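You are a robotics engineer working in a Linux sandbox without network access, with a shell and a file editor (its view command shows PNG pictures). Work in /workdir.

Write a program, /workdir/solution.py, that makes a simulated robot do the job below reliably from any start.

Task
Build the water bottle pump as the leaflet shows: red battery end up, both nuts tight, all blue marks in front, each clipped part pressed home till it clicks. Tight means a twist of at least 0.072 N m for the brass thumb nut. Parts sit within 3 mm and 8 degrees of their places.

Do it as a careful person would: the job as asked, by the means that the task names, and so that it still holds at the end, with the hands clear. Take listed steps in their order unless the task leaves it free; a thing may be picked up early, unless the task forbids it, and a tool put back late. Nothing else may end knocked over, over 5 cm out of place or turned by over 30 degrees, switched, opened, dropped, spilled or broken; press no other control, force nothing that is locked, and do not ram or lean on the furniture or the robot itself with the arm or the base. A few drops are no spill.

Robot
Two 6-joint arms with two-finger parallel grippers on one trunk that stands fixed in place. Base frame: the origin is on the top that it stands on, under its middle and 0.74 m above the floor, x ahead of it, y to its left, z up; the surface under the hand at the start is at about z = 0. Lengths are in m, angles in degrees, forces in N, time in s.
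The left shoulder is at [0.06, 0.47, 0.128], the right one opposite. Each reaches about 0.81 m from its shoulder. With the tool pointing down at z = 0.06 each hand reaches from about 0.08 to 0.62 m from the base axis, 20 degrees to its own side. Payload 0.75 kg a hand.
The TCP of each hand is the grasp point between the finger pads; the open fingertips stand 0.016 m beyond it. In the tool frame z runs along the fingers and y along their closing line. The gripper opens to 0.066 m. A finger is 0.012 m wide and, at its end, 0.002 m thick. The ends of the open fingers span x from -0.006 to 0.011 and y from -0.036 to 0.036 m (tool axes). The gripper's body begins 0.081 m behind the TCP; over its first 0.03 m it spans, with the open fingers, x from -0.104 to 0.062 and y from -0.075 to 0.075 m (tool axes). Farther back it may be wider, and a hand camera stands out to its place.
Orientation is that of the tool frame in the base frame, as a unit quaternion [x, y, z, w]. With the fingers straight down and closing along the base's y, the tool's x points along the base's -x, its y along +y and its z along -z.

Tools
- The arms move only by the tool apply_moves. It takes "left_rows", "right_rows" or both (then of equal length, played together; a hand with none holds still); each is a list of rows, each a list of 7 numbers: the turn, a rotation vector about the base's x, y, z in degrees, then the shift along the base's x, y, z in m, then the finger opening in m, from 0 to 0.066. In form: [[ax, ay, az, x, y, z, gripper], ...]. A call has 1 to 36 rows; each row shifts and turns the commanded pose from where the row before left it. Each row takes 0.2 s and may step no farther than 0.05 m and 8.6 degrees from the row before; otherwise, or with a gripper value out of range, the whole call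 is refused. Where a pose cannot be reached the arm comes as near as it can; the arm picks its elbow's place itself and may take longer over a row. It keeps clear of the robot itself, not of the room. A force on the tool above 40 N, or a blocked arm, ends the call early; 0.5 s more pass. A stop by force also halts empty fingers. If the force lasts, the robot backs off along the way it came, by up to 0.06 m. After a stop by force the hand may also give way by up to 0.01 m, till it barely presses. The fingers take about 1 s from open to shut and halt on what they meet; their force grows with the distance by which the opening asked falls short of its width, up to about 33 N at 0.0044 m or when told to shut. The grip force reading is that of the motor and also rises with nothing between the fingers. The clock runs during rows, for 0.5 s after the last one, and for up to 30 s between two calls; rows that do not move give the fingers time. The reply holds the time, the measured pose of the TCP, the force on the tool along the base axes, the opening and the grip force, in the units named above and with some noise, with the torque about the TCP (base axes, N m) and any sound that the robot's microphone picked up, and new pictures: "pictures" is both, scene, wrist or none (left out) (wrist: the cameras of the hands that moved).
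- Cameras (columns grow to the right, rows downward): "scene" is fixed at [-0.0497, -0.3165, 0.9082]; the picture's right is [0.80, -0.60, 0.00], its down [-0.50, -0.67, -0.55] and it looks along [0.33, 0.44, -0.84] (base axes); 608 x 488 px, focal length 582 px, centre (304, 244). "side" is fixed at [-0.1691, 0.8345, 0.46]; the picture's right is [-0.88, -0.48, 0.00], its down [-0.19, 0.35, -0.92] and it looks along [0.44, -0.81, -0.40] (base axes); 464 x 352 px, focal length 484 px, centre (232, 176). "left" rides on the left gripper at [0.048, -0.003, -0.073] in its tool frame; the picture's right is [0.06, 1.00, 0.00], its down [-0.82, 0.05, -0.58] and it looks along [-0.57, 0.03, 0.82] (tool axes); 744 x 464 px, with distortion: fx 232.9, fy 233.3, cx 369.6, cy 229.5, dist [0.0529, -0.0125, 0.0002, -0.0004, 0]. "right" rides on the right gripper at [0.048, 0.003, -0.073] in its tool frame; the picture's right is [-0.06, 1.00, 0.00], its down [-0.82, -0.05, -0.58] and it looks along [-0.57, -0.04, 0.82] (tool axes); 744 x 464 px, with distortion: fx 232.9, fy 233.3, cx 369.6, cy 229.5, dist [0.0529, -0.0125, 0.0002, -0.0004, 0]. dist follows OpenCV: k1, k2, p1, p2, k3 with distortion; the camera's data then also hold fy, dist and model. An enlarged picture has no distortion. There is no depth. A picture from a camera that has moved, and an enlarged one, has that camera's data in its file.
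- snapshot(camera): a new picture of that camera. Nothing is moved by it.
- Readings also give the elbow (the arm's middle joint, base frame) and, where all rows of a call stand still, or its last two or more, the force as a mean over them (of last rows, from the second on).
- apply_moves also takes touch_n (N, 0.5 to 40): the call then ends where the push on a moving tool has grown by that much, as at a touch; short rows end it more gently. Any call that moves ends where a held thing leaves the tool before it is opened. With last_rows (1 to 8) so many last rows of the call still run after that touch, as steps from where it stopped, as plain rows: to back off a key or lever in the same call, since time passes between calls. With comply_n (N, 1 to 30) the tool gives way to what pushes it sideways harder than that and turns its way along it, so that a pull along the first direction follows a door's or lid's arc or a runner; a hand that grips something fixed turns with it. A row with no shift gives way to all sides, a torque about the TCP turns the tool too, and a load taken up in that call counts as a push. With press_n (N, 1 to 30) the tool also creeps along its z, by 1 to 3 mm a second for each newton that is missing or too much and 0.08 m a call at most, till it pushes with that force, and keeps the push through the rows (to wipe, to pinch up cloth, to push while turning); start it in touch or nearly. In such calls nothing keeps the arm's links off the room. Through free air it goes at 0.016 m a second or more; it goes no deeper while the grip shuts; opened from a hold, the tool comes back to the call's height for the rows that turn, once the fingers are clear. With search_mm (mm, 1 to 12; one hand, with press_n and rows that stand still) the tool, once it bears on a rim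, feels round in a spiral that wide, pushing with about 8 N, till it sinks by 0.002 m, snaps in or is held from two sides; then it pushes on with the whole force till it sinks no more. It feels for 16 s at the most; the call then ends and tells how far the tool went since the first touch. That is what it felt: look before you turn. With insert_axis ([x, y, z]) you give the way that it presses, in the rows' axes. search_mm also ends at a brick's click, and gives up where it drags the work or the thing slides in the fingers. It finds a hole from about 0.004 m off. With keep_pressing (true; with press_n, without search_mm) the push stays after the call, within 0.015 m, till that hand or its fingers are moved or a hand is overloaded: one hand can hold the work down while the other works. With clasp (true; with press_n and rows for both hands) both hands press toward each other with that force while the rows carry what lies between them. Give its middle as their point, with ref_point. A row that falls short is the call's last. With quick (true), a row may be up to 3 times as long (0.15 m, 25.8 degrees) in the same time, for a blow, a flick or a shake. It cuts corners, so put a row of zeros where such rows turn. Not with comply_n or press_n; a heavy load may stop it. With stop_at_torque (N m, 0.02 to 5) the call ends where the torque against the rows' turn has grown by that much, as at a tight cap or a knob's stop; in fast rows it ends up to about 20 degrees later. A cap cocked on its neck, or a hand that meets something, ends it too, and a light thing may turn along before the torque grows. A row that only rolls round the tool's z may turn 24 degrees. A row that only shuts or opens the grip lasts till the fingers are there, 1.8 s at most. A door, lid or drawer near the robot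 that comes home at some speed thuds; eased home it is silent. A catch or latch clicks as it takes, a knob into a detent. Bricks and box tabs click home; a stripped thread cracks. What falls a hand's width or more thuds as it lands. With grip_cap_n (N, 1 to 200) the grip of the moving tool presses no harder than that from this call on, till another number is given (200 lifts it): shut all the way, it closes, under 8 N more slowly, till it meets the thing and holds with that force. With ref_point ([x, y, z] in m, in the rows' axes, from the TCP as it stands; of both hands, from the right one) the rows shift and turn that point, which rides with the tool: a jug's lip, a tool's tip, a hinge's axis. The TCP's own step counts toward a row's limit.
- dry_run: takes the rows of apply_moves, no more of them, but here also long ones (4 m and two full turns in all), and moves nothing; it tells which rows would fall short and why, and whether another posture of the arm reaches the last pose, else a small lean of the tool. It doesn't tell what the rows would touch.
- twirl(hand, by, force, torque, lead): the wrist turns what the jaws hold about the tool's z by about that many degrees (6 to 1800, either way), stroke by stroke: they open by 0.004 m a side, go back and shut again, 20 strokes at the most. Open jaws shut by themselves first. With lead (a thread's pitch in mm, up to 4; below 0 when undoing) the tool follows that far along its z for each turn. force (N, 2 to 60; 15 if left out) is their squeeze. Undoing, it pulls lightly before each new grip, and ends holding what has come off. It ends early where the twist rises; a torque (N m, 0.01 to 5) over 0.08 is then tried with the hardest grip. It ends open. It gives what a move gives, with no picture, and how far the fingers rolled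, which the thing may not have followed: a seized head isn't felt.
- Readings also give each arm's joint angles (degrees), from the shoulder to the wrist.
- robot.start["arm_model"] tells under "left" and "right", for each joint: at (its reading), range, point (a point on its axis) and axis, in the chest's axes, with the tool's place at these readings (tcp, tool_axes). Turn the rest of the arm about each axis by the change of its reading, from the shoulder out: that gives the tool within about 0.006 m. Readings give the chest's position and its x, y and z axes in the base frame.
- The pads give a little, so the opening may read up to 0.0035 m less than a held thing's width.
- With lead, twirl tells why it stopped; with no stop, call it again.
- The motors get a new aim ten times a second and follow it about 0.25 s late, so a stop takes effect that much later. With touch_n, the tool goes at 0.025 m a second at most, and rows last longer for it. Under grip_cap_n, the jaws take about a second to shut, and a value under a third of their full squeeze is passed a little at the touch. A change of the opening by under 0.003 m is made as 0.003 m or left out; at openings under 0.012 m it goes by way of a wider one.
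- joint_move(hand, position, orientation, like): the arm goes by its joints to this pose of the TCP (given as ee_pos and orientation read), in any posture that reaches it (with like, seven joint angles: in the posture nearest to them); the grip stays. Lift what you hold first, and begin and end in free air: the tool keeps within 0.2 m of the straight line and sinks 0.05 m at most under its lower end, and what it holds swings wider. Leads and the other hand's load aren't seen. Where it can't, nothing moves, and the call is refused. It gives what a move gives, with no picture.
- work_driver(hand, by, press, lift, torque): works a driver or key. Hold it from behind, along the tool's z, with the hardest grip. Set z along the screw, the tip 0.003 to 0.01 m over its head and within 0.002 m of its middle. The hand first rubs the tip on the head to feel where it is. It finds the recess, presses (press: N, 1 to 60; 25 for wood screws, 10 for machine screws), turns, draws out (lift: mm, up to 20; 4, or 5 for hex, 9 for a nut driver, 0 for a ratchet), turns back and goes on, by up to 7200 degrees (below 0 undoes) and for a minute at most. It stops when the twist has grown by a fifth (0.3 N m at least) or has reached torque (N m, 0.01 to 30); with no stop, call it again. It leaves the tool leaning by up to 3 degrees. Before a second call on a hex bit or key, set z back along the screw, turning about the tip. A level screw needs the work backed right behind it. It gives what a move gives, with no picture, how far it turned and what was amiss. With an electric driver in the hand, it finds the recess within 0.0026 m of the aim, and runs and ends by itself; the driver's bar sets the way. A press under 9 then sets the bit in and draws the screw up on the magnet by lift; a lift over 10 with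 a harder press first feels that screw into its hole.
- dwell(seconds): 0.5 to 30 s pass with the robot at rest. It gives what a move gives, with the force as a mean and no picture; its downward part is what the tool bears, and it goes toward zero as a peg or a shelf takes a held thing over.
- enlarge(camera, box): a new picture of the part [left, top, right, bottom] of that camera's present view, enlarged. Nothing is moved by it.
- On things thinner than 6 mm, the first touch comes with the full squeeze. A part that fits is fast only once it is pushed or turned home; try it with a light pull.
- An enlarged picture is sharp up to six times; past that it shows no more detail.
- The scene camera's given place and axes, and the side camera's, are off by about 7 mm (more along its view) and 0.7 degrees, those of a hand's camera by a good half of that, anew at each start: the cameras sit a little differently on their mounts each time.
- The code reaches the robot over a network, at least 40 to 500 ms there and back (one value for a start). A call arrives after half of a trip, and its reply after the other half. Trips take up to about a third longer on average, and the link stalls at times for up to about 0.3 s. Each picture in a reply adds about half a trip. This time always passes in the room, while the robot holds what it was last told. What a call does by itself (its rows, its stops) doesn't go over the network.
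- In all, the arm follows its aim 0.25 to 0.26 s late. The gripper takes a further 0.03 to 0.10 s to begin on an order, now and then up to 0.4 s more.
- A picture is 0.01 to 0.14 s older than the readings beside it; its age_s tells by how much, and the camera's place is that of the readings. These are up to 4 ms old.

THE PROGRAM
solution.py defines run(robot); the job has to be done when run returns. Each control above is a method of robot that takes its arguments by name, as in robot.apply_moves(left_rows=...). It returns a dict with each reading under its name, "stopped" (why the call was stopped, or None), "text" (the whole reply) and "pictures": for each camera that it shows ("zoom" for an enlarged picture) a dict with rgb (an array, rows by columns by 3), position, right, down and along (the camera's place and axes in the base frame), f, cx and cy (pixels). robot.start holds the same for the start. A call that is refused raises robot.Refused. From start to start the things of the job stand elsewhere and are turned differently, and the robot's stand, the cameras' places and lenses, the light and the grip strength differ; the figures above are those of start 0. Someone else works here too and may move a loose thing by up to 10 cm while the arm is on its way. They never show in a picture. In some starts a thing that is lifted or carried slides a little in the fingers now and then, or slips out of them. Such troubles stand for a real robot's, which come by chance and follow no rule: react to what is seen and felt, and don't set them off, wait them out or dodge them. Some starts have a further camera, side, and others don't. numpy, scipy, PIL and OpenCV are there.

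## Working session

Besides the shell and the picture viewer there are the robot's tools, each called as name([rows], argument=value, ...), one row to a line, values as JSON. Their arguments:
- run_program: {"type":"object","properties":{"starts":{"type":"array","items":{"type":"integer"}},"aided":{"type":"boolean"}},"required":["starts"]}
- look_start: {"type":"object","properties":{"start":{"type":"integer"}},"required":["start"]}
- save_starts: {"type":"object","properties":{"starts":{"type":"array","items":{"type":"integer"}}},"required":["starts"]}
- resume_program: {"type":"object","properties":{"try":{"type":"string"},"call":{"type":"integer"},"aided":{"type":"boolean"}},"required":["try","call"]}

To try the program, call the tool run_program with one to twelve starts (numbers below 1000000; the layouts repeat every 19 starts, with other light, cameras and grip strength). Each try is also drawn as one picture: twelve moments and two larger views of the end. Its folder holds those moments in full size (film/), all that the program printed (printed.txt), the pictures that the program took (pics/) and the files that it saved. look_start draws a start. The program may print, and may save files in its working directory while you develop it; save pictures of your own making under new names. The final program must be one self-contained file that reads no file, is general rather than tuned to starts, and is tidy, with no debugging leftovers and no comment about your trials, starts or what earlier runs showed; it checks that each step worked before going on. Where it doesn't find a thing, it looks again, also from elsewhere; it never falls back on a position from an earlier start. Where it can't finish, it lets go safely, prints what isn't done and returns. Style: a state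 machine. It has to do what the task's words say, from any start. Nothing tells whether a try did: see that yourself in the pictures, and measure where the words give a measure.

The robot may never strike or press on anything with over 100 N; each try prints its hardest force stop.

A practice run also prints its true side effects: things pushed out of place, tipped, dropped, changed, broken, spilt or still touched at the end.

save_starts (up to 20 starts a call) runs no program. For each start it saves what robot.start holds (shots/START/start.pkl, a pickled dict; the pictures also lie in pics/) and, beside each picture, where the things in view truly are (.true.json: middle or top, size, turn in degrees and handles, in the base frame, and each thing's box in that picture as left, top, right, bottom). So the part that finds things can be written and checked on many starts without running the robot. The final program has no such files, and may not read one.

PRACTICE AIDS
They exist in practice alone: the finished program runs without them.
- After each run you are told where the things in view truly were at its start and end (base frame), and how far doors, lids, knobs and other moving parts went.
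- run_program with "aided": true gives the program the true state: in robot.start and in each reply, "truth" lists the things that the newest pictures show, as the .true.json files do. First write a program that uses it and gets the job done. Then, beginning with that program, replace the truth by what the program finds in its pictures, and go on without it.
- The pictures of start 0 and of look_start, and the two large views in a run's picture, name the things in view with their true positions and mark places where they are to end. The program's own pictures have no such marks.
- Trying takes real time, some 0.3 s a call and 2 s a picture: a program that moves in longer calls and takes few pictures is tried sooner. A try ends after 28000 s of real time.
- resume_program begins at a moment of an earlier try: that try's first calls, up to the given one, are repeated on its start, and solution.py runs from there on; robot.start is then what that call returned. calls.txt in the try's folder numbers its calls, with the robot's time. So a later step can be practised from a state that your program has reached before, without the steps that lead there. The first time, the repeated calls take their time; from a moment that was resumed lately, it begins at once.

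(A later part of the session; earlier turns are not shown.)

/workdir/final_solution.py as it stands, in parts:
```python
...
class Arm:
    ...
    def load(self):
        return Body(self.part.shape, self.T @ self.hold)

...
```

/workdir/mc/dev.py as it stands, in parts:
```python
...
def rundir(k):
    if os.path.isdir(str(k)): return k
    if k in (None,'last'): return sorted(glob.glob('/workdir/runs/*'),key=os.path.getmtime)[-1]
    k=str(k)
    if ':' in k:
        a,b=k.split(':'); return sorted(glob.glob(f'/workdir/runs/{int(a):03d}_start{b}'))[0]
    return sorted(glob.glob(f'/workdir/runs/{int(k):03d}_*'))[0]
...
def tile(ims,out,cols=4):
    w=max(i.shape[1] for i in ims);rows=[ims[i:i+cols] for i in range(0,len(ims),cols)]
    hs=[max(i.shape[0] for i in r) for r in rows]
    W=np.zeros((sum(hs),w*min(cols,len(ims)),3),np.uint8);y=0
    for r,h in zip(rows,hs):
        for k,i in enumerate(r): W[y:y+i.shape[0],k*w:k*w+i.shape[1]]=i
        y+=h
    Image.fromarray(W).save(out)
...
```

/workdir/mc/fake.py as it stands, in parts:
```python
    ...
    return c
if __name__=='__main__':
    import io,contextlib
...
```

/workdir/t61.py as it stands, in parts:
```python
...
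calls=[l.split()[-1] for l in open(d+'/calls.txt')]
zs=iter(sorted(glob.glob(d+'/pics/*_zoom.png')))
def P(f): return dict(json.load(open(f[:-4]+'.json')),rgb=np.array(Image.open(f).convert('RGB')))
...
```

```bash
cd /workdir && export OMP_NUM_THREADS=1 OPENBLAS_NUM_THREADS=1 && for s in 200 158 205; do echo == $s; grep -c calibrate runs/062_start$s/log.txt; grep "TROUBLE\|STATE\|joint_move\|shell" runs/062_start$s/log.txt | cut -c1-160; done; python3 - <<'E'
from dev import *
for s in (200,158):
    for i,(n,kw,r) in enumerate(load(f'62:{s}')[:9]):
        if 'right_ee_pos' in r: print(i,n,r['right_joint angles'],r['right_ee_pos'])
E
cp -r src src_ctx17a; python3 final.py && cp final_solution.py solution.py; md5sum solution.py; grep -n "trace\|keep(\|checkpoint\|__import__" solution.py | head
```

```text
== 200
24
[0 0s cpu1] STATE getting_ready valve 
[1 2s cpu1]    > joint_move {'hand': 'right'} None []
[3 3s cpu1]    > joint_move {'hand': 'left'} None []
[57 107s cpu7] STATE surveying valve 
[77 150s cpu11] identify shell 0.593 1 0.96 [443.37, -121.24, 37.13]
[77 150s cpu12] identified shell
[79 161s cpu18] identify shell 0.708 1 0.829 [444.59, -120.58, 36.05]
[79 161s cpu18] identified shell
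[79 161s cpu18] STATE locating valve 
== 158
24
[0 0s cpu1] STATE getting_ready valve 
[1 2s cpu1]    > joint_move {'hand': 'right'} None []
[3 4s cpu1]    > joint_move {'hand': 'left'} None []
[59 114s cpu6] STATE surveying valve 
[78 150s cpu10] identify shell 0.585 2 0.841 [433.1, -55.36, 38.24]
[78 150s cpu11] identified shell
[80 169s cpu19] identify shell 0.866 1 0.941 [433.71, -55.3, 36.65]
[80 169s cpu19] identified shell
[80 169s cpu19] STATE locating valve 
== 205
25
[0 0s cpu0] STATE getting_ready valve 
[2 2s cpu1]    > joint_move {'hand': 'left'} None []
[4 5s cpu1]    > joint_move {'hand': 'right'} None []
[60 112s cpu7] STATE surveying valve 
[79 143s cpu11] identify shell 0.324 1 0.612 [342.01, -154.16, 32.93]
[79 143s cpu14] identify shell 0.779 1 0.977 [390.39, -182.83, 8.34]
[79 143s cpu14] identified shell
[81 157s cpu20] identify shell 0.774 1 0.932 [390.6, -183.09, 8.0]
[81 157s cpu20] identified shell
[81 157s cpu20] STATE locating valve 
0 start [63.9, 48.5, 0.0, 11.5, 0.0, 121.0, 63.4] [0.2888, -0.0022, 0.2322]
1 joint_move [64.0, 29.3, 0.0, 47.1, 0.0, 105.1, 63.4] [0.2728, -0.034, 0.2316]
3 joint_move [64.0, 29.1, 0.0, 47.4, 0.0, 104.9, 63.4] [0.2726, -0.0344, 0.2314]
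4 apply_moves [64.0, 29.1, 0.0, 47.4, 0.0, 104.9, 63.4] [0.2726, -0.0344, 0.2314]
5 apply_moves [77.1, 18.9, 0.0, 59.2, -21.4, 81.3, 56.8] [0.2457, 0.0154, 0.2808]
8 apply_moves [32.8, 38.8, 0.0, 40.3, 46.5, 95.7, 139.5] [0.4315, -0.0585, 0.2437]
0 start [55.9, 47.9, 0.0, 13.4, 0.0, 120.6, 55.4] [0.3511, -0.0401, 0.2296]
1 joint_move [55.9, 28.9, 0.0, 49.0, 0.1, 105.1, 55.5] [0.3291, -0.0725, 0.2253]
3 joint_move [55.9, 28.6, 0.0, 49.4, 0.1, 104.8, 55.5] [0.3291, -0.0728, 0.2253]
4 apply_moves [55.9, 28.6, 0.0, 49.4, 0.1, 104.8, 55.5] [0.3291, -0.0728, 0.2253]
5 apply_moves [29.2, 29.2, 0.0, 56.4, 45.0, 94.0, 52.3] [0.4223, -0.1057, 0.2425]
8 apply_moves [59.8, -3.2, 0.0, 82.5, 0.3, 72.2, -42.0] [0.2766, -0.0954, 0.311]
unused: ['_', 'run']
undefined: []
local unused distance {'far'}
local unused cost {'R'}
2465 lines; 0 over 120; longest 120
411a5e9a1af58de5b1745b3db0bdb393  solution.py
667:    def trace(self, points, tangents):
763:            pixels, normals = view.trace(points, tangents[shown])
789:    pixels, normals = view.trace(points, tangents)
839:        scores = response(edges, *view.trace(apply(T, points) + places, apply(T, tangents))).mean(-1).astype(np.float32)
1339:            reach, seen = 1.8 * np.sqrt(np.trace(doubt[3:, 3:])), known
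1467:            scores += response(edges, *view.trace(points + steps[:, None, None] * ray, tangents)).mean(1)
```

run_program(starts=[204,207,208,209,210,211,212,213,214,215,216,217])

```text
start 204: the program ran to its end; ended at 1914 s after 941 calls; force stops 0; side effects: none; picture: runs/063_start204/film.png
truly, at the start (base frame, m): red valve middle [0.25, 0.023, 0.017], turned -121.0 degrees; blue battery middle [0.31, 0.185, 0.042], turned -90.0 degrees; white spacer middle [0.31, 0.25, 0.043], turned -90.0 degrees; white spacer middle [0.31, 0.31, 0.043], turned -90.0 degrees; green circuit board middle [0.395, 0.25, 0.027], turned -90.0 degrees; blue lamp ring middle [0.271, -0.158, 0.013], turned -169.0 degrees; pump head middle [0.254, 0.287, 0.02], turned 23.0 degrees; pump motor middle [0.274, 0.091, 0.021], turned -155.0 degrees; brass thumb nut middle [0.24, -0.015, 0.014], turned -90.0 degrees; brass thumb nut middle [0.246, -0.109, 0.014], turned 174.0 degrees; black pump shell middle [0.414, -0.025, 0.038], turned 83.0 degrees; grey pump lid middle [0.32, -0.05, 0.022], turned -90.0 degrees; silver key middle [0.14, -0.152, 0.008], turned -67.0 degrees; steel spout middle [0.44, -0.14, 0.014], turned 134.0 degrees; pump base middle [0.345, 0.085, 0.067], turned -90.0 degrees; pump parts board middle [0.325, 0.085, 0.026], turned -90.0 degrees
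truly, at the end (base frame, m): red valve middle [0.345, 0.095, 0.057], turned 88.0 degrees; blue battery middle [0.345, 0.07, 0.082], turned -136.0 degrees; white spacer middle [0.345, 0.119, 0.082], turned 43.0 degrees; white spacer middle [0.345, 0.051, 0.082], turned -156.0 degrees; green circuit board middle [0.345, 0.084, 0.121], turned -91.0 degrees; blue lamp ring middle [0.345, 0.07, 0.153], turned 101.0 degrees; pump head middle [0.345, 0.096, 0.066], turned 173.0 degrees; pump motor middle [0.345, 0.096, 0.092], turned 85.0 degrees; brass thumb nut middle [0.345, 0.119, 0.123], turned -140.0 degrees; brass thumb nut middle [0.345, 0.051, 0.123], turned 83.0 degrees; black pump shell middle [0.345, 0.085, 0.09], turned -88.0 degrees; grey pump lid middle [0.345, 0.085, 0.145], turned -88.0 degrees; silver key middle [0.346, 0.069, 0.16], turned 53.0 degrees; steel spout middle [0.342, 0.144, 0.177], turned -87.0 degrees; tea towel middle [0.291, 0.532, 0.02], its own corners [[0.404, 0.457, 0.029], [0.404, 0.606, 0.005], [0.19, 0.606, 0.005], [0.182, 0.461, 0.024]], 25% lying open; white towel tub middle [0.293, 0.53, 0.025], turned -90.0 degrees

start 207: the program ran to its end; ended at 1824 s after 967 calls; force stops 0; side effects: none; picture: runs/063_start207/film.png
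truly, at the start (base frame, m): red valve middle [0.446, 0.244, 0.017], turned -175.0 degrees; blue battery middle [0.298, 0.159, 0.042], turned -98.0 degrees; white spacer middle [0.31, 0.2, 0.043], turned -90.0 degrees; white spacer middle [0.31, 0.26, 0.043], turned -90.0 degrees; green circuit board middle [0.395, 0.2, 0.027], turned -90.0 degrees; blue lamp ring middle [0.352, -0.251, 0.013], turned 2.0 degrees; pump head middle [0.364, 0.333, 0.02], turned 57.0 degrees; pump motor middle [0.247, 0.32, 0.021], turned 52.0 degrees; brass thumb nut middle [0.24, -0.065, 0.014], turned -90.0 degrees; brass thumb nut middle [0.24, -0.12, 0.014], turned -90.0 degrees; black pump shell middle [0.448, 0.023, 0.038], turned -126.0 degrees; grey pump lid middle [0.319, -0.087, 0.022], turned 31.0 degrees; silver key middle [0.314, -0.191, 0.017], turned 34.0 degrees; steel spout middle [0.435, -0.09, 0.016], turned -151.0 degrees; pump base middle [0.345, 0.035, 0.067], turned -90.0 degrees; pump parts board middle [0.325, 0.035, 0.026], turned -90.0 degrees
truly, at the end (base frame, m): red valve middle [0.347, 0.044, 0.057], turned 95.0 degrees; blue battery middle [0.347, 0.018, 0.082], turned -129.0 degrees; white spacer middle [0.347, 0.067, 0.082], turned -138.0 degrees; white spacer middle [0.346, 0.0, 0.082], turned -25.0 degrees; green circuit board middle [0.346, 0.033, 0.121], turned -91.0 degrees; blue lamp ring middle [0.347, 0.017, 0.153], turned -55.0 degrees; pump head middle [0.347, 0.045, 0.066], turned 176.0 degrees; pump motor middle [0.347, 0.045, 0.092], turned -29.0 degrees; brass thumb nut middle [0.347, 0.068, 0.123], turned -156.0 degrees; brass thumb nut middle [0.347, 0.0, 0.123], turned -171.0 degrees; black pump shell middle [0.347, 0.034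, 0.09], turned -91.0 degrees; grey pump lid middle [0.347, 0.034, 0.145], turned -91.0 degrees; silver key middle [0.347, 0.018, 0.16], turned -172.0 degrees; steel spout middle [0.347, 0.093, 0.177], turned -89.0 degrees; tea towel middle [0.291, 0.482, 0.02], its own corners [[0.404, 0.407, 0.029], [0.404, 0.556, 0.005], [0.19, 0.556, 0.005], [0.182, 0.411, 0.024]], 25% lying open; white towel tub middle [0.293, 0.48, 0.025], turned -90.0 degrees

start 208: the program ran to its end; ended at 1701 s after 954 calls; force stops 0; side effects: none; picture: runs/063_start208/film.png
truly, at the start (base frame, m): red valve middle [0.264, 0.114, 0.017], turned -128.0 degrees; blue battery middle [0.31, 0.135, 0.042], turned -90.0 degrees; white spacer middle [0.31, 0.2, 0.043], turned -90.0 degrees; white spacer middle [0.31, 0.26, 0.043], turned -90.0 degrees; green circuit board middle [0.395, 0.2, 0.027], turned -90.0 degrees; blue lamp ring middle [0.316, -0.284, 0.01], turned 106.0 degrees; pump head middle [0.284, 0.051, 0.02], turned 11.0 degrees; pump motor middle [0.195, 0.182, 0.021], turned 28.0 degrees; brass thumb nut middle [0.24, -0.065, 0.014], turned -90.0 degrees; brass thumb nut middle [0.24, -0.12, 0.014], turned -90.0 degrees; black pump shell middle [0.458, -0.015, 0.038], turned 96.0 degrees; grey pump lid middle [0.332, -0.149, 0.022], turned -55.0 degrees; silver key middle [0.204, -0.176, 0.017], turned -95.0 degrees; steel spout middle [0.439, -0.129, 0.016], turned -114.0 degrees; pump base middle [0.345, 0.035, 0.067], turned -90.0 degrees; pump parts board middle [0.325, 0.035, 0.026], turned -90.0 degrees
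truly, at the end (base frame, m): red valve middle [0.345, 0.046, 0.057], turned -39.0 degrees; blue battery middle [0.345, 0.019, 0.082], turned -60.0 degrees; white spacer middle [0.346, 0.068, 0.082], turned -135.0 degrees; white spacer middle [0.345, 0.0, 0.082], turned 112.0 degrees; green circuit board middle [0.345, 0.034, 0.121], turned -92.0 degrees; blue lamp ring middle [0.346, 0.019, 0.153], turned -109.0 degrees; pump head middle [0.345, 0.046, 0.066], turned -64.0 degrees; pump motor middle [0.345, 0.046, 0.092], turned 77.0 degrees; brass thumb nut middle [0.344, 0.001, 0.123], turned -18.0 degrees; brass thumb nut middle [0.346, 0.069, 0.123], turned 172.0 degrees; black pump shell middle [0.345, 0.035, 0.09], turned -92.0 degrees; grey pump lid middle [0.345, 0.035, 0.145], turned -91.0 degrees; silver key middle [0.345, 0.019, 0.16], turned 162.0 degrees; steel spout middle [0.346, 0.093, 0.177], turned -90.0 degrees; tea towel middle [0.291, 0.482, 0.02], its own corners [[0.404, 0.407, 0.029], [0.404, 0.556, 0.005], [0.19, 0.556, 0.005], [0.182, 0.411, 0.024]], 25% lying open; white towel tub middle [0.293, 0.48, 0.025], turned -90.0 degrees

start 209: the program ran to its end; ended at 1818 s after 942 calls; force stops 0; side effects: none; picture: runs/063_start209/film.png
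truly, at the start (base frame, m): red valve middle [0.343, 0.182, 0.017], turned -21.0 degrees; blue battery middle [0.297, 0.214, 0.042], turned 35.0 degrees; white spacer middle [0.31, 0.25, 0.043], turned -90.0 degrees; white spacer middle [0.31, 0.31, 0.043], turned -90.0 degrees; green circuit board middle [0.395, 0.25, 0.027], turned -90.0 degrees; blue lamp ring middle [0.327, -0.161, 0.013], turned -131.0 degrees; pump head middle [0.277, 0.409, 0.016], turned -47.0 degrees; pump motor middle [0.408, 0.338, 0.021], turned -145.0 degrees; brass thumb nut middle [0.24, -0.015, 0.014], turned -90.0 degrees; brass thumb nut middle [0.24, -0.07, 0.014], turned -90.0 degrees; black pump shell middle [0.437, -0.036, 0.038], turned 108.0 degrees; grey pump lid middle [0.312, -0.068, 0.022], turned -74.0 degrees; silver key middle [0.165, -0.171, 0.008], turned 10.0 degrees; steel spout middle [0.461, -0.191, 0.013], turned -1.0 degrees; pump base middle [0.345, 0.085, 0.067], turned -90.0 degrees; pump parts board middle [0.325, 0.085, 0.026], turned -90.0 degrees
truly, at the end (base frame, m): red valve middle [0.345, 0.096, 0.057], turned -146.0 degrees; blue battery middle [0.345, 0.069, 0.082], turned -159.0 degrees; white spacer middle [0.345, 0.05, 0.082], turned -145.0 degrees; white spacer middle [0.346, 0.118, 0.082], turned 26.0 degrees; green circuit board middle [0.345, 0.084, 0.121], turned -91.0 degrees; blue lamp ring middle [0.347, 0.069, 0.153], turned 55.0 degrees; pump head middle [0.345, 0.096, 0.066], turned 128.0 degrees; pump motor middle [0.345, 0.096, 0.092], turned 79.0 degrees; brass thumb nut middle [0.345, 0.051, 0.123], turned 97.0 degrees; brass thumb nut middle [0.345, 0.119, 0.123], turned 162.0 degrees; black pump shell middle [0.345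, 0.085, 0.09], turned -88.0 degrees; grey pump lid middle [0.345, 0.085, 0.145], turned -88.0 degrees; silver key middle [0.346, 0.069, 0.16], turned -82.0 degrees; steel spout middle [0.343, 0.144, 0.177], turned -88.0 degrees; tea towel middle [0.291, 0.532, 0.02], its own corners [[0.404, 0.457, 0.029], [0.404, 0.606, 0.005], [0.19, 0.606, 0.005], [0.182, 0.461, 0.024]], 25% lying open; white towel tub middle [0.293, 0.53, 0.025], turned -90.0 degrees

start 210: the program ran to its end; ended at 1915 s after 1013 calls; force stops 0; side effects: none; picture: runs/063_start210/film.png
truly, at the start (base frame, m): red valve middle [0.258, 0.033, 0.017], turned 173.0 degrees; blue battery middle [0.3, 0.205, 0.042], turned 109.0 degrees; white spacer middle [0.31, 0.25, 0.043], turned -90.0 degrees; white spacer middle [0.31, 0.31, 0.043], turned -90.0 degrees; green circuit board middle [0.395, 0.25, 0.027], turned -90.0 degrees; blue lamp ring middle [0.354, -0.236, 0.009], turned 103.0 degrees; pump head middle [0.203, 0.235, 0.02], turned -34.0 degrees; pump motor middle [0.422, 0.345, 0.021], turned -33.0 degrees; brass thumb nut middle [0.269, -0.051, 0.014], turned 146.0 degrees; brass thumb nut middle [0.256, -0.093, 0.014], turned -54.0 degrees; black pump shell middle [0.453, 0.046, 0.038], turned 82.0 degrees; grey pump lid middle [0.32, -0.05, 0.022], turned -90.0 degrees; silver key middle [0.279, -0.147, 0.017], turned -37.0 degrees; steel spout middle [0.465, -0.122, 0.013], turned -98.0 degrees; pump base middle [0.345, 0.085, 0.067], turned -90.0 degrees; pump parts board middle [0.325, 0.085, 0.026], turned -90.0 degrees
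truly, at the end (base frame, m): red valve middle [0.346, 0.096, 0.057], turned -83.0 degrees; blue battery middle [0.345, 0.069, 0.082], turned 90.0 degrees; white spacer middle [0.345, 0.119, 0.082], turned -136.0 degrees; white spacer middle [0.345, 0.05, 0.082], turned -152.0 degrees; green circuit board middle [0.345, 0.085, 0.121], turned -91.0 degrees; blue lamp ring middle [0.346, 0.069, 0.153], turned -81.0 degrees; pump head middle [0.346, 0.096, 0.066], turned 152.0 degrees; pump motor middle [0.346, 0.096, 0.092], turned 82.0 degrees; brass thumb nut middle [0.345, 0.051, 0.123], turned 75.0 degrees; brass thumb nut middle [0.346, 0.119, 0.123], turned 159.0 degrees; black pump shell middle [0.345, 0.085, 0.09], turned -91.0 degrees; grey pump lid middle [0.345, 0.085, 0.145], turned -91.0 degrees; silver key middle [0.345, 0.069, 0.16], turned -142.0 degrees; steel spout middle [0.347, 0.144, 0.177], turned -91.0 degrees; tea towel middle [0.291, 0.532, 0.02], its own corners [[0.404, 0.457, 0.029], [0.404, 0.606, 0.005], [0.19, 0.606, 0.005], [0.182, 0.461, 0.024]], 25% lying open; white towel tub middle [0.293, 0.53, 0.025], turned -90.0 degrees

start 211: the program ran to its end; ended at 1786 s after 944 calls; force stops 0; side effects: none; picture: runs/063_start211/film.png
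truly, at the start (base frame, m): red valve middle [0.284, 0.089, 0.017], turned -16.0 degrees; blue battery middle [0.296, 0.21, 0.042], turned -47.0 degrees; white spacer middle [0.31, 0.25, 0.043], turned -90.0 degrees; white spacer middle [0.31, 0.31, 0.043], turned -90.0 degrees; green circuit board middle [0.395, 0.25, 0.027], turned -90.0 degrees; blue lamp ring middle [0.352, -0.177, 0.013], turned 150.0 degrees; pump head middle [0.253, 0.183, 0.02], turned 93.0 degrees; pump motor middle [0.231, 0.431, 0.012], turned -140.0 degrees; brass thumb nut middle [0.24, -0.015, 0.014], turned -90.0 degrees; brass thumb nut middle [0.238, -0.114, 0.014], turned -102.0 degrees; black pump shell middle [0.447, -0.019, 0.038], turned -28.0 degrees; grey pump lid middle [0.32, -0.05, 0.022], turned -90.0 degrees; silver key middle [0.167, -0.127, 0.008], turned 61.0 degrees; steel spout middle [0.469, -0.115, 0.011], turned 142.0 degrees; pump base middle [0.345, 0.085, 0.067], turned -90.0 degrees; pump parts board middle [0.325, 0.085, 0.026], turned -90.0 degrees
truly, at the end (base frame, m): red valve middle [0.346, 0.095, 0.057], turned 75.0 degrees; blue battery middle [0.345, 0.069, 0.082], turned 109.0 degrees; white spacer middle [0.346, 0.118, 0.082], turned 42.0 degrees; white spacer middle [0.346, 0.05, 0.082], turned -157.0 degrees; green circuit board middle [0.346, 0.084, 0.121], turned -90.0 degrees; blue lamp ring middle [0.346, 0.069, 0.153], turned -76.0 degrees; pump head middle [0.345, 0.096, 0.066], turned -140.0 degrees; pump motor middle [0.345, 0.096, 0.092], turned -137.0 degrees; brass thumb nut middle [0.345, 0.051, 0.123], turned 126.0 degrees; brass thumb nut middle [0.345, 0.119, 0.123], turned -66.0 degrees; black pump shell middle [0.345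, 0.085, 0.09], turned -91.0 degrees; grey pump lid middle [0.345, 0.085, 0.145], turned -91.0 degrees; silver key middle [0.345, 0.069, 0.16], turned 60.0 degrees; steel spout middle [0.346, 0.144, 0.177], turned -91.0 degrees; tea towel middle [0.291, 0.532, 0.02], its own corners [[0.404, 0.457, 0.029], [0.404, 0.606, 0.005], [0.19, 0.606, 0.005], [0.182, 0.461, 0.024]], 25% lying open; white towel tub middle [0.293, 0.53, 0.025], turned -90.0 degrees

start 212: the program ran to its end; ended at 1765 s after 971 calls; force stops 0; side effects: none; picture: runs/063_start212/film.png
truly, at the start (base frame, m): red valve middle [0.394, 0.338, 0.017], turned -26.0 degrees; blue battery middle [0.328, 0.196, 0.042], turned 158.0 degrees; white spacer middle [0.31, 0.25, 0.043], turned -90.0 degrees; white spacer middle [0.31, 0.31, 0.043], turned -90.0 degrees; green circuit board middle [0.395, 0.25, 0.027], turned -90.0 degrees; blue lamp ring middle [0.146, -0.161, 0.004], turned 96.0 degrees; pump head middle [0.355, 0.365, 0.02], turned 75.0 degrees; pump motor middle [0.262, 0.137, 0.021], turned -40.0 degrees; brass thumb nut middle [0.24, -0.015, 0.014], turned -90.0 degrees; brass thumb nut middle [0.24, -0.07, 0.014], turned -90.0 degrees; black pump shell middle [0.415, -0.016, 0.038], turned 169.0 degrees; grey pump lid middle [0.304, -0.076, 0.022], turned 100.0 degrees; silver key middle [0.215, -0.138, 0.017], turned 42.0 degrees; steel spout middle [0.401, -0.114, 0.016], turned 142.0 degrees; tea towel middle [0.291, 0.532, 0.02], its own corners [[0.404, 0.457, 0.029], [0.404, 0.606, 0.005], [0.19, 0.606, 0.005], [0.182, 0.461, 0.024]], 25% lying open; white towel tub middle [0.293, 0.53, 0.025], turned -90.0 degrees
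truly, at the end (base frame, m): red valve middle [0.345, 0.095, 0.057], turned -89.0 degrees; blue battery middle [0.344, 0.069, 0.082], turned -118.0 degrees; white spacer middle [0.346, 0.118, 0.082], turned 29.0 degrees; white spacer middle [0.344, 0.05, 0.082], turned -159.0 degrees; green circuit board middle [0.345, 0.084, 0.121], turned -92.0 degrees; blue lamp ring middle [0.345, 0.068, 0.153], turned 95.0 degrees; pump head middle [0.345, 0.096, 0.066], turned -179.0 degrees; pump motor middle [0.345, 0.096, 0.092], turned 110.0 degrees; brass thumb nut middle [0.346, 0.119, 0.123], turned -156.0 degrees; brass thumb nut middle [0.344, 0.051, 0.123], turned 1.0 degrees; black pump shell middle [0.345, 0.085, 0.09], turned -90.0 degrees; grey pump lid middle [0.345, 0.085, 0.145], turned -90.0 degrees; silver key middle [0.345, 0.069, 0.16], turned 41.0 degrees; steel spout middle [0.345, 0.144, 0.177], turned -89.0 degrees; tea towel middle [0.291, 0.532, 0.02], its own corners [[0.404, 0.457, 0.029], [0.404, 0.606, 0.005], [0.19, 0.606, 0.005], [0.182, 0.461, 0.024]], 25% lying open; white towel tub middle [0.293, 0.53, 0.025], turned -90.0 degrees

start 213: the program ran to its end; ended at 1790 s after 907 calls; force stops 0; side effects: none; picture: runs/063_start213/film.png
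truly, at the start (base frame, m): red valve middle [0.255, 0.166, 0.017], turned -104.0 degrees; blue battery middle [0.3, 0.105, 0.042], turned 1.0 degrees; white spacer middle [0.31, 0.2, 0.043], turned -90.0 degrees; white spacer middle [0.31, 0.26, 0.043], turned -90.0 degrees; green circuit board middle [0.395, 0.2, 0.027], turned -90.0 degrees; blue lamp ring middle [0.346, -0.314, 0.004], turned 107.0 degrees; pump head middle [0.256, 0.098, 0.02], turned -8.0 degrees; pump motor middle [0.236, 0.004, 0.021], turned 103.0 degrees; brass thumb nut middle [0.24, -0.065, 0.014], turned -90.0 degrees; brass thumb nut middle [0.243, -0.146, 0.014], turned 136.0 degrees; black pump shell middle [0.435, 0.079, 0.038], turned 84.0 degrees; grey pump lid middle [0.32, -0.1, 0.022], turned -90.0 degrees; silver key middle [0.289, -0.191, 0.017], turned -52.0 degrees; steel spout middle [0.464, -0.089, 0.014], turned -129.0 degrees; pump base middle [0.345, 0.035, 0.067], turned -90.0 degrees; pump parts board middle [0.325, 0.035, 0.026], turned -90.0 degrees
truly, at the end (base frame, m): red valve middle [0.345, 0.046, 0.057], turned -136.0 degrees; blue battery middle [0.345, 0.02, 0.082], turned -91.0 degrees; white spacer middle [0.346, 0.069, 0.082], turned 44.0 degrees; white spacer middle [0.345, 0.001, 0.082], turned 110.0 degrees; green circuit board middle [0.345, 0.034, 0.121], turned -91.0 degrees; blue lamp ring middle [0.344, 0.019, 0.153], turned 18.0 degrees; pump head middle [0.345, 0.046, 0.066], turned -96.0 degrees; pump motor middle [0.345, 0.046, 0.092], turned 79.0 degrees; brass thumb nut middle [0.345, 0.069, 0.123], turned -82.0 degrees; brass thumb nut middle [0.345, 0.001, 0.123], turned -135.0 degrees; black pump shell middle [0.345, 0.035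, 0.09], turned -91.0 degrees; grey pump lid middle [0.345, 0.035, 0.145], turned -90.0 degrees; silver key middle [0.345, 0.019, 0.16], turned -128.0 degrees; steel spout middle [0.345, 0.094, 0.177], turned -90.0 degrees; tea towel middle [0.291, 0.482, 0.02], its own corners [[0.404, 0.407, 0.029], [0.404, 0.556, 0.005], [0.19, 0.556, 0.005], [0.182, 0.411, 0.024]], 25% lying open; white towel tub middle [0.293, 0.48, 0.025], turned -90.0 degrees

start 214: the program ran to its end; ended at 1879 s after 884 calls; force stops 0; side effects: none; picture: runs/063_start214/film.png
truly, at the start (base frame, m): red valve middle [0.363, 0.371, 0.017], turned -19.0 degrees; blue battery middle [0.292, 0.212, 0.042], turned -64.0 degrees; white spacer middle [0.31, 0.25, 0.043], turned -90.0 degrees; white spacer middle [0.31, 0.31, 0.043], turned -90.0 degrees; green circuit board middle [0.395, 0.25, 0.027], turned -90.0 degrees; blue lamp ring middle [0.284, -0.13, 0.013], turned 31.0 degrees; pump head middle [0.246, 0.022, 0.02], turned -10.0 degrees; pump motor middle [0.285, 0.126, 0.021], turned -13.0 degrees; brass thumb nut middle [0.248, -0.044, 0.014], turned 90.0 degrees; brass thumb nut middle [0.233, -0.11, 0.014], turned 2.0 degrees; black pump shell middle [0.404, -0.034, 0.038], turned 83.0 degrees; grey pump lid middle [0.32, -0.05, 0.022], turned -90.0 degrees; silver key middle [0.309, -0.234, 0.007], turned -78.0 degrees; steel spout middle [0.434, -0.143, 0.015], turned 120.0 degrees; pump base middle [0.345, 0.085, 0.067], turned -90.0 degrees; pump parts board middle [0.325, 0.085, 0.026], turned -90.0 degrees
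truly, at the end (base frame, m): red valve middle [0.345, 0.096, 0.058], turned -92.0 degrees; blue battery middle [0.345, 0.07, 0.082], turned -89.0 degrees; white spacer middle [0.345, 0.051, 0.082], turned -135.0 degrees; white spacer middle [0.346, 0.119, 0.082], turned -155.0 degrees; green circuit board middle [0.345, 0.085, 0.121], turned -91.0 degrees; blue lamp ring middle [0.345, 0.07, 0.153], turned 10.0 degrees; pump head middle [0.345, 0.096, 0.066], turned 21.0 degrees; pump motor middle [0.345, 0.096, 0.092], turned 93.0 degrees; brass thumb nut middle [0.345, 0.051, 0.123], turned -41.0 degrees; brass thumb nut middle [0.345, 0.119, 0.123], turned 27.0 degrees; black pump shell middle [0.345, 0.085, 0.09], turned -93.0 degrees; grey pump lid middle [0.345, 0.085, 0.145], turned -93.0 degrees; silver key middle [0.344, 0.069, 0.16], turned 85.0 degrees; steel spout middle [0.348, 0.144, 0.177], turned -93.0 degrees; tea towel middle [0.291, 0.532, 0.02], its own corners [[0.404, 0.457, 0.029], [0.404, 0.606, 0.005], [0.19, 0.606, 0.005], [0.182, 0.461, 0.024]], 25% lying open; white towel tub middle [0.293, 0.53, 0.025], turned -90.0 degrees

start 215: the program ran to its end; ended at 1794 s after 1008 calls; force stops 0; side effects: none; picture: runs/063_start215/film.png
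truly, at the start (base frame, m): red valve middle [0.202, 0.203, 0.017], turned 159.0 degrees; blue battery middle [0.334, 0.154, 0.042], turned 174.0 degrees; white spacer middle [0.31, 0.2, 0.043], turned -90.0 degrees; white spacer middle [0.31, 0.26, 0.043], turned -90.0 degrees; green circuit board middle [0.395, 0.2, 0.027], turned -90.0 degrees; blue lamp ring middle [0.185, -0.221, 0.011], turned 117.0 degrees; pump head middle [0.148, 0.351, 0.011], turned 178.0 degrees; pump motor middle [0.246, 0.0, 0.021], turned 163.0 degrees; brass thumb nut middle [0.247, -0.109, 0.014], turned 171.0 degrees; brass thumb nut middle [0.259, -0.173, 0.014], turned -152.0 degrees; black pump shell middle [0.448, -0.11, 0.038], turned 12.0 degrees; grey pump lid middle [0.32, -0.1, 0.022], turned -90.0 degrees; silver key middle [0.315, -0.269, 0.017], turned 114.0 degrees; steel spout middle [0.393, -0.203, 0.016], turned -166.0 degrees; pump base middle [0.345, 0.035, 0.067], turned -90.0 degrees; pump parts board middle [0.325, 0.035, 0.026], turned -90.0 degrees
truly, at the end (base frame, m): red valve middle [0.346, 0.046, 0.057], turned 131.0 degrees; blue battery middle [0.345, 0.02, 0.082], turned -166.0 degrees; white spacer middle [0.345, 0.001, 0.082], turned 124.0 degrees; white spacer middle [0.345, 0.069, 0.082], turned -150.0 degrees; green circuit board middle [0.345, 0.034, 0.121], turned -90.0 degrees; blue lamp ring middle [0.345, 0.02, 0.153], turned -30.0 degrees; pump head middle [0.345, 0.046, 0.066], turned 25.0 degrees; pump motor middle [0.345, 0.046, 0.092], turned 80.0 degrees; brass thumb nut middle [0.345, 0.069, 0.123], turned 17.0 degrees; brass thumb nut middle [0.345, 0.001, 0.123], turned 135.0 degrees; black pump shell middle [0.345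, 0.035, 0.09], turned -93.0 degrees; grey pump lid middle [0.345, 0.035, 0.145], turned -92.0 degrees; silver key middle [0.345, 0.019, 0.16], turned -69.0 degrees; steel spout middle [0.347, 0.094, 0.177], turned -92.0 degrees; tea towel middle [0.291, 0.482, 0.02], its own corners [[0.404, 0.407, 0.029], [0.404, 0.556, 0.005], [0.19, 0.556, 0.005], [0.182, 0.411, 0.024]], 25% lying open; white towel tub middle [0.293, 0.48, 0.025], turned -90.0 degrees

start 216: the program ran to its end; ended at 1608 s after 898 calls; force stops 0; side effects: none; picture: runs/063_start216/film.png
truly, at the start (base frame, m): red valve middle [0.404, 0.315, 0.017], turned 127.0 degrees; blue battery middle [0.29, 0.137, 0.042], turned -116.0 degrees; white spacer middle [0.31, 0.25, 0.043], turned -90.0 degrees; white spacer middle [0.31, 0.31, 0.043], turned -90.0 degrees; green circuit board middle [0.395, 0.25, 0.027], turned -90.0 degrees; blue lamp ring middle [0.323, -0.301, 0.004], turned 163.0 degrees; pump head middle [0.244, 0.074, 0.02], turned -178.0 degrees; pump motor middle [0.26, 0.244, 0.021], turned -21.0 degrees; brass thumb nut middle [0.24, -0.015, 0.014], turned -90.0 degrees; brass thumb nut middle [0.224, -0.076, 0.014], turned -135.0 degrees; black pump shell middle [0.456, 0.117, 0.038], turned -76.0 degrees; grey pump lid middle [0.32, -0.05, 0.022], turned -90.0 degrees; silver key middle [0.198, -0.15, 0.017], turned -23.0 degrees; steel spout middle [0.468, -0.162, 0.01], turned -102.0 degrees; pump base middle [0.345, 0.085, 0.067], turned -90.0 degrees; pump parts board middle [0.325, 0.085, 0.026], turned -90.0 degrees
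truly, at the end (base frame, m): red valve middle [0.346, 0.096, 0.057], turned 112.0 degrees; blue battery middle [0.346, 0.069, 0.082], turned -162.0 degrees; white spacer middle [0.345, 0.119, 0.082], turned 40.0 degrees; white spacer middle [0.345, 0.05, 0.082], turned -155.0 degrees; green circuit board middle [0.345, 0.084, 0.121], turned -91.0 degrees; blue lamp ring middle [0.345, 0.07, 0.153], turned 57.0 degrees; pump head middle [0.345, 0.096, 0.066], turned 99.0 degrees; pump motor middle [0.345, 0.096, 0.092], turned 80.0 degrees; brass thumb nut middle [0.345, 0.051, 0.123], turned -42.0 degrees; brass thumb nut middle [0.345, 0.119, 0.123], turned -49.0 degrees; black pump shell middle [0.345, 0.085, 0.09], turned -91.0 degrees; grey pump lid middle [0.345, 0.085, 0.145], turned -91.0 degrees; silver key middle [0.345, 0.069, 0.16], turned -153.0 degrees; steel spout middle [0.346, 0.144, 0.177], turned -91.0 degrees; tea towel middle [0.291, 0.532, 0.02], its own corners [[0.404, 0.457, 0.029], [0.404, 0.606, 0.005], [0.19, 0.606, 0.005], [0.182, 0.461, 0.024]], 25% lying open; white towel tub middle [0.293, 0.53, 0.025], turned -90.0 degrees

start 217: the program ran to its end; ended at 1992 s after 923 calls; force stops 0; side effects: none; picture: runs/063_start217/film.png
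truly, at the start (base frame, m): red valve middle [0.338, 0.347, 0.017], turned 169.0 degrees; blue battery middle [0.31, 0.185, 0.042], turned -90.0 degrees; white spacer middle [0.31, 0.25, 0.043], turned -90.0 degrees; white spacer middle [0.31, 0.31, 0.043], turned -90.0 degrees; green circuit board middle [0.395, 0.25, 0.027], turned -90.0 degrees; blue lamp ring middle [0.329, -0.284, 0.004], turned -116.0 degrees; pump head middle [0.212, 0.357, 0.02], turned -80.0 degrees; pump motor middle [0.263, 0.163, 0.021], turned 134.0 degrees; brass thumb nut middle [0.24, -0.015, 0.014], turned -90.0 degrees; brass thumb nut middle [0.229, -0.092, 0.014], turned -170.0 degrees; black pump shell middle [0.442, 0.078, 0.038], turned 85.0 degrees; grey pump lid middle [0.32, -0.05, 0.022], turned -90.0 degrees; silver key middle [0.199, -0.136, 0.017], turned 47.0 degrees; steel spout middle [0.442, -0.095, 0.016], turned -150.0 degrees; pump base middle [0.345, 0.085, 0.067], turned -90.0 degrees; tea towel middle [0.291, 0.532, 0.02], its own corners [[0.404, 0.457, 0.029], [0.404, 0.606, 0.005], [0.19, 0.606, 0.005], [0.182, 0.461, 0.024]], 25% lying open
truly, at the end (base frame, m): red valve middle [0.346, 0.095, 0.057], turned 48.0 degrees; blue battery middle [0.345, 0.069, 0.082], turned -140.0 degrees; white spacer middle [0.346, 0.118, 0.082], turned 34.0 degrees; white spacer middle [0.344, 0.05, 0.082], turned -158.0 degrees; green circuit board middle [0.345, 0.084, 0.121], turned -92.0 degrees; blue lamp ring middle [0.345, 0.069, 0.153], turned 33.0 degrees; pump head middle [0.345, 0.096, 0.066], turned 39.0 degrees; pump motor middle [0.345, 0.096, 0.092], turned 76.0 degrees; brass thumb nut middle [0.346, 0.119, 0.123], turned -172.0 degrees; brass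 thumb nut middle [0.344, 0.051, 0.123], turned 150.0 degrees; black pump shell middle [0.345, 0.085, 0.09], turned -93.0 degrees; grey pump lid middle [0.345, 0.085, 0.145], turned -93.0 degrees; silver key middle [0.344, 0.069, 0.16], turned 43.0 degrees; steel spout middle [0.348, 0.144, 0.177], turned -92.0 degrees; tea towel middle [0.291, 0.532, 0.02], its own corners [[0.404, 0.457, 0.029], [0.404, 0.606, 0.005], [0.19, 0.606, 0.005], [0.182, 0.461, 0.024]], 25% lying open; white towel tub middle [0.293, 0.53, 0.025], turned -90.0 degrees
```

```bash
cd /workdir && export OMP_NUM_THREADS=1 OPENBLAS_NUM_THREADS=1 && for d in runs/063_*; do echo "$d printed=$(wc -c < $d/printed.txt) dwell: $(grep dwell $d/calls.txt | awk '{printf "%s ", $1}') jm: $(grep joint_move $d/calls.txt | awk '{printf "%s ", $1}')"; done; ls runs/063_start204/film; python3 - <<'E'
from dev import *
for f in sorted(glob.glob('runs/063_start204/film/*')): print(f, Image.open(f).size if f.endswith('png') else '')
E
```

```text
runs/063_start204 printed=0 dwell:  jm: 2 4 
runs/063_start207 printed=0 dwell: 224 225 232 233  jm: 2 4 
runs/063_start208 printed=0 dwell:  jm: 2 4 
runs/063_start209 printed=0 dwell:  jm: 1 3 
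runs/063_start210 printed=0 dwell: 174 175 182 183  jm: 2 4 
runs/063_start211 printed=0 dwell: 164 165 237 239  jm: 2 4 240 
runs/063_start212 printed=0 dwell: 139 140 765 766 778 779  jm: 2 4 141 
runs/063_start213 printed=0 dwell:  jm: 2 4 
runs/063_start214 printed=0 dwell:  jm: 2 4 
runs/063_start215 printed=0 dwell: 867 868  jm: 2 4 869 
runs/063_start216 printed=0 dwell:  jm: 2 4 
runs/063_start217 printed=0 dwell:  jm: 2 4 
00_0s.png
01_54s.png
02_97s.png
03_182s.png
04_297s.png
05_465s.png
06_648s.png
07_892s.png
08_1097s.png
09_1354s.png
10_1580s.png
11_1914s.png
runs/063_start204/film/00_0s.png (640, 400)
runs/063_start204/film/01_54s.png (640, 400)
runs/063_start204/film/02_97s.png (640, 400)
runs/063_start204/film/03_182s.png (640, 400)
runs/063_start204/film/04_297s.png (640, 400)
runs/063_start204/film/05_465s.png (640, 400)
runs/063_start204/film/06_648s.png (640, 400)
runs/063_start204/film/07_892s.png (640, 400)
runs/063_start204/film/08_1097s.png (640, 400)
runs/063_start204/film/09_1354s.png (640, 400)
runs/063_start204/film/10_1580s.png (640, 400)
runs/063_start204/film/11_1914s.png (640, 400)
```

View /workdir/runs/063_start217/film.png

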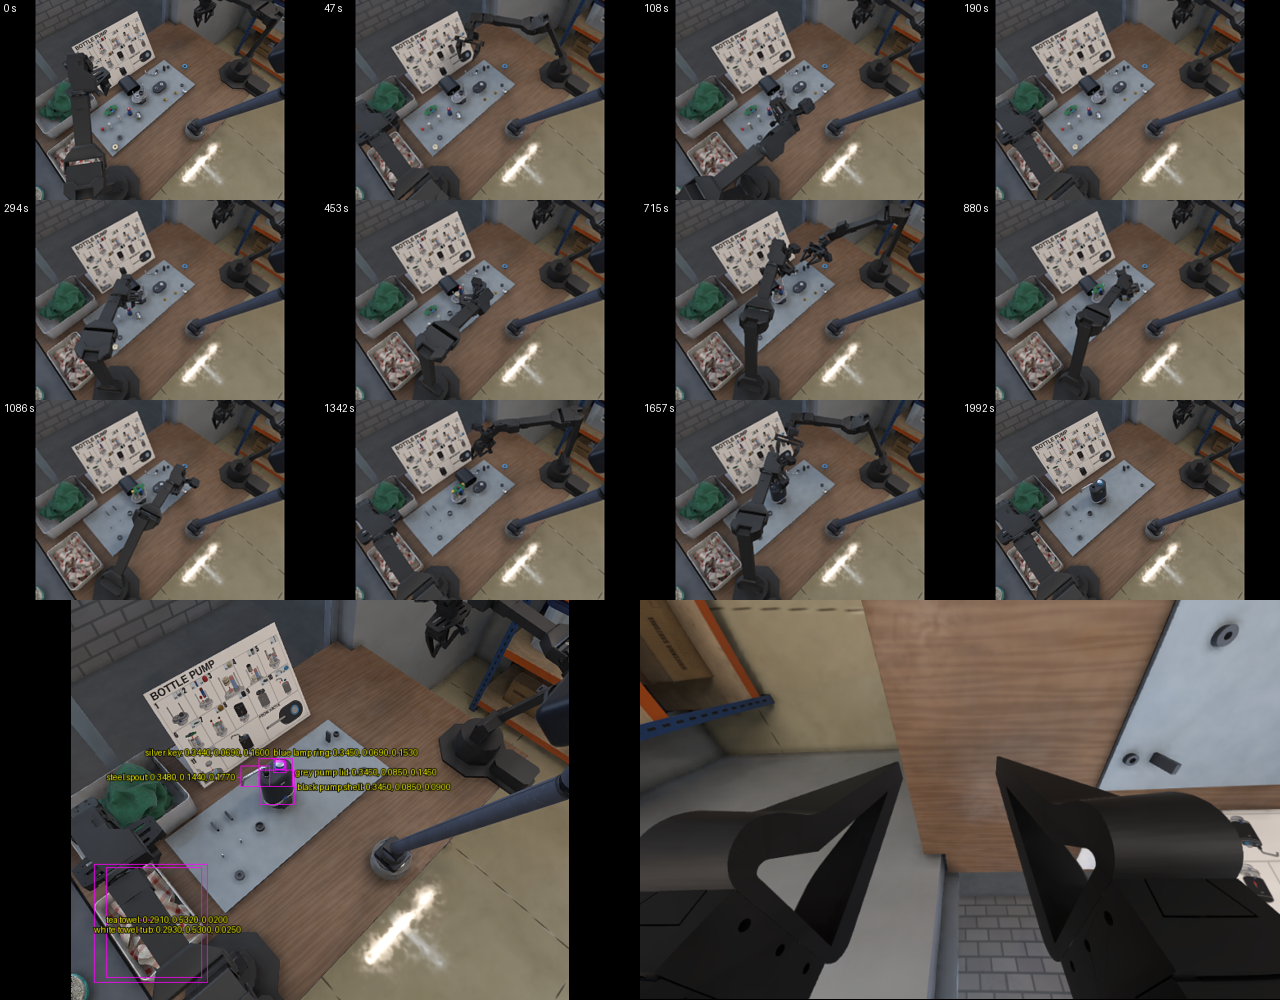

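```bash
cd /workdir && export OMP_NUM_THREADS=1 OPENBLAS_NUM_THREADS=1 && cat > t63.py <<'E'
from dev import *
def zooms(r):
    d=rundir(r); calls=[l.split() for l in open(d+'/calls.txt')]
    fs=sorted(glob.glob(d+'/pics/*_zoom.png'),key=lambda f:int(os.path.basename(f).split('_')[0]))
    ns=[int(c[0]) for c in calls if c[-1]=='enlarge']
    print(r,len(fs),len(ns))
    return dict(zip(ns,fs))
def im(f,t,S=250):
    a=np.array(Image.open(f).convert('RGB'));s=S/max(a.shape[:2]);a=cv2.resize((255*(a/255.)**.7).astype(np.uint8),None,fx=s,fy=s,interpolation=cv2.INTER_AREA)
    cv2.putText(a,t,(4,14),0,.5,(0,255,255));return a
if __name__=='__main__':
    ims=[]
    for a in sys.argv[2:]:
        r,n=a.rsplit(':',1);n=int(n);Z=zooms(r)
        ks=[k for k in Z if k<n][-3:]+[k for k in Z if k>n][:3]
        ims+=[im(Z[k],f'{r} {k}') for k in ks]+[np.zeros((5,5,3),np.uint8)]*(6-len(ks))
    tile(ims,sys.argv[1],6)
E
python3 t63.py v/a.png 63:207:224 63:207:232 63:210:174 63:210:182 63:211:164; python3 t63.py v/b.png 63:211:237 63:212:139 63:212:765 63:212:778 63:215:867
python3 - <<'E'
from t63 import *
ims=[]
for s in [204,*range(207,218)]:
    Z=zooms(f'63:{s}'); ims+= [im(Z[k],str(s),300) for k in list(Z)[-1:]]
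tile(ims,'v/c.png',4)
E
```

```text
63:207 226 226
63:207 226 226
63:210 229 229
63:210 229 229
63:211 219 219
63:211 219 219
63:212 224 224
63:212 224 224
63:212 224 224
63:215 233 233
63:204 209 209
63:207 226 226
63:208 221 221
63:209 219 219
63:210 229 229
63:211 219 219
63:212 224 224
63:213 213 213
63:214 209 209
63:215 233 233
63:216 213 213
63:217 224 224
```

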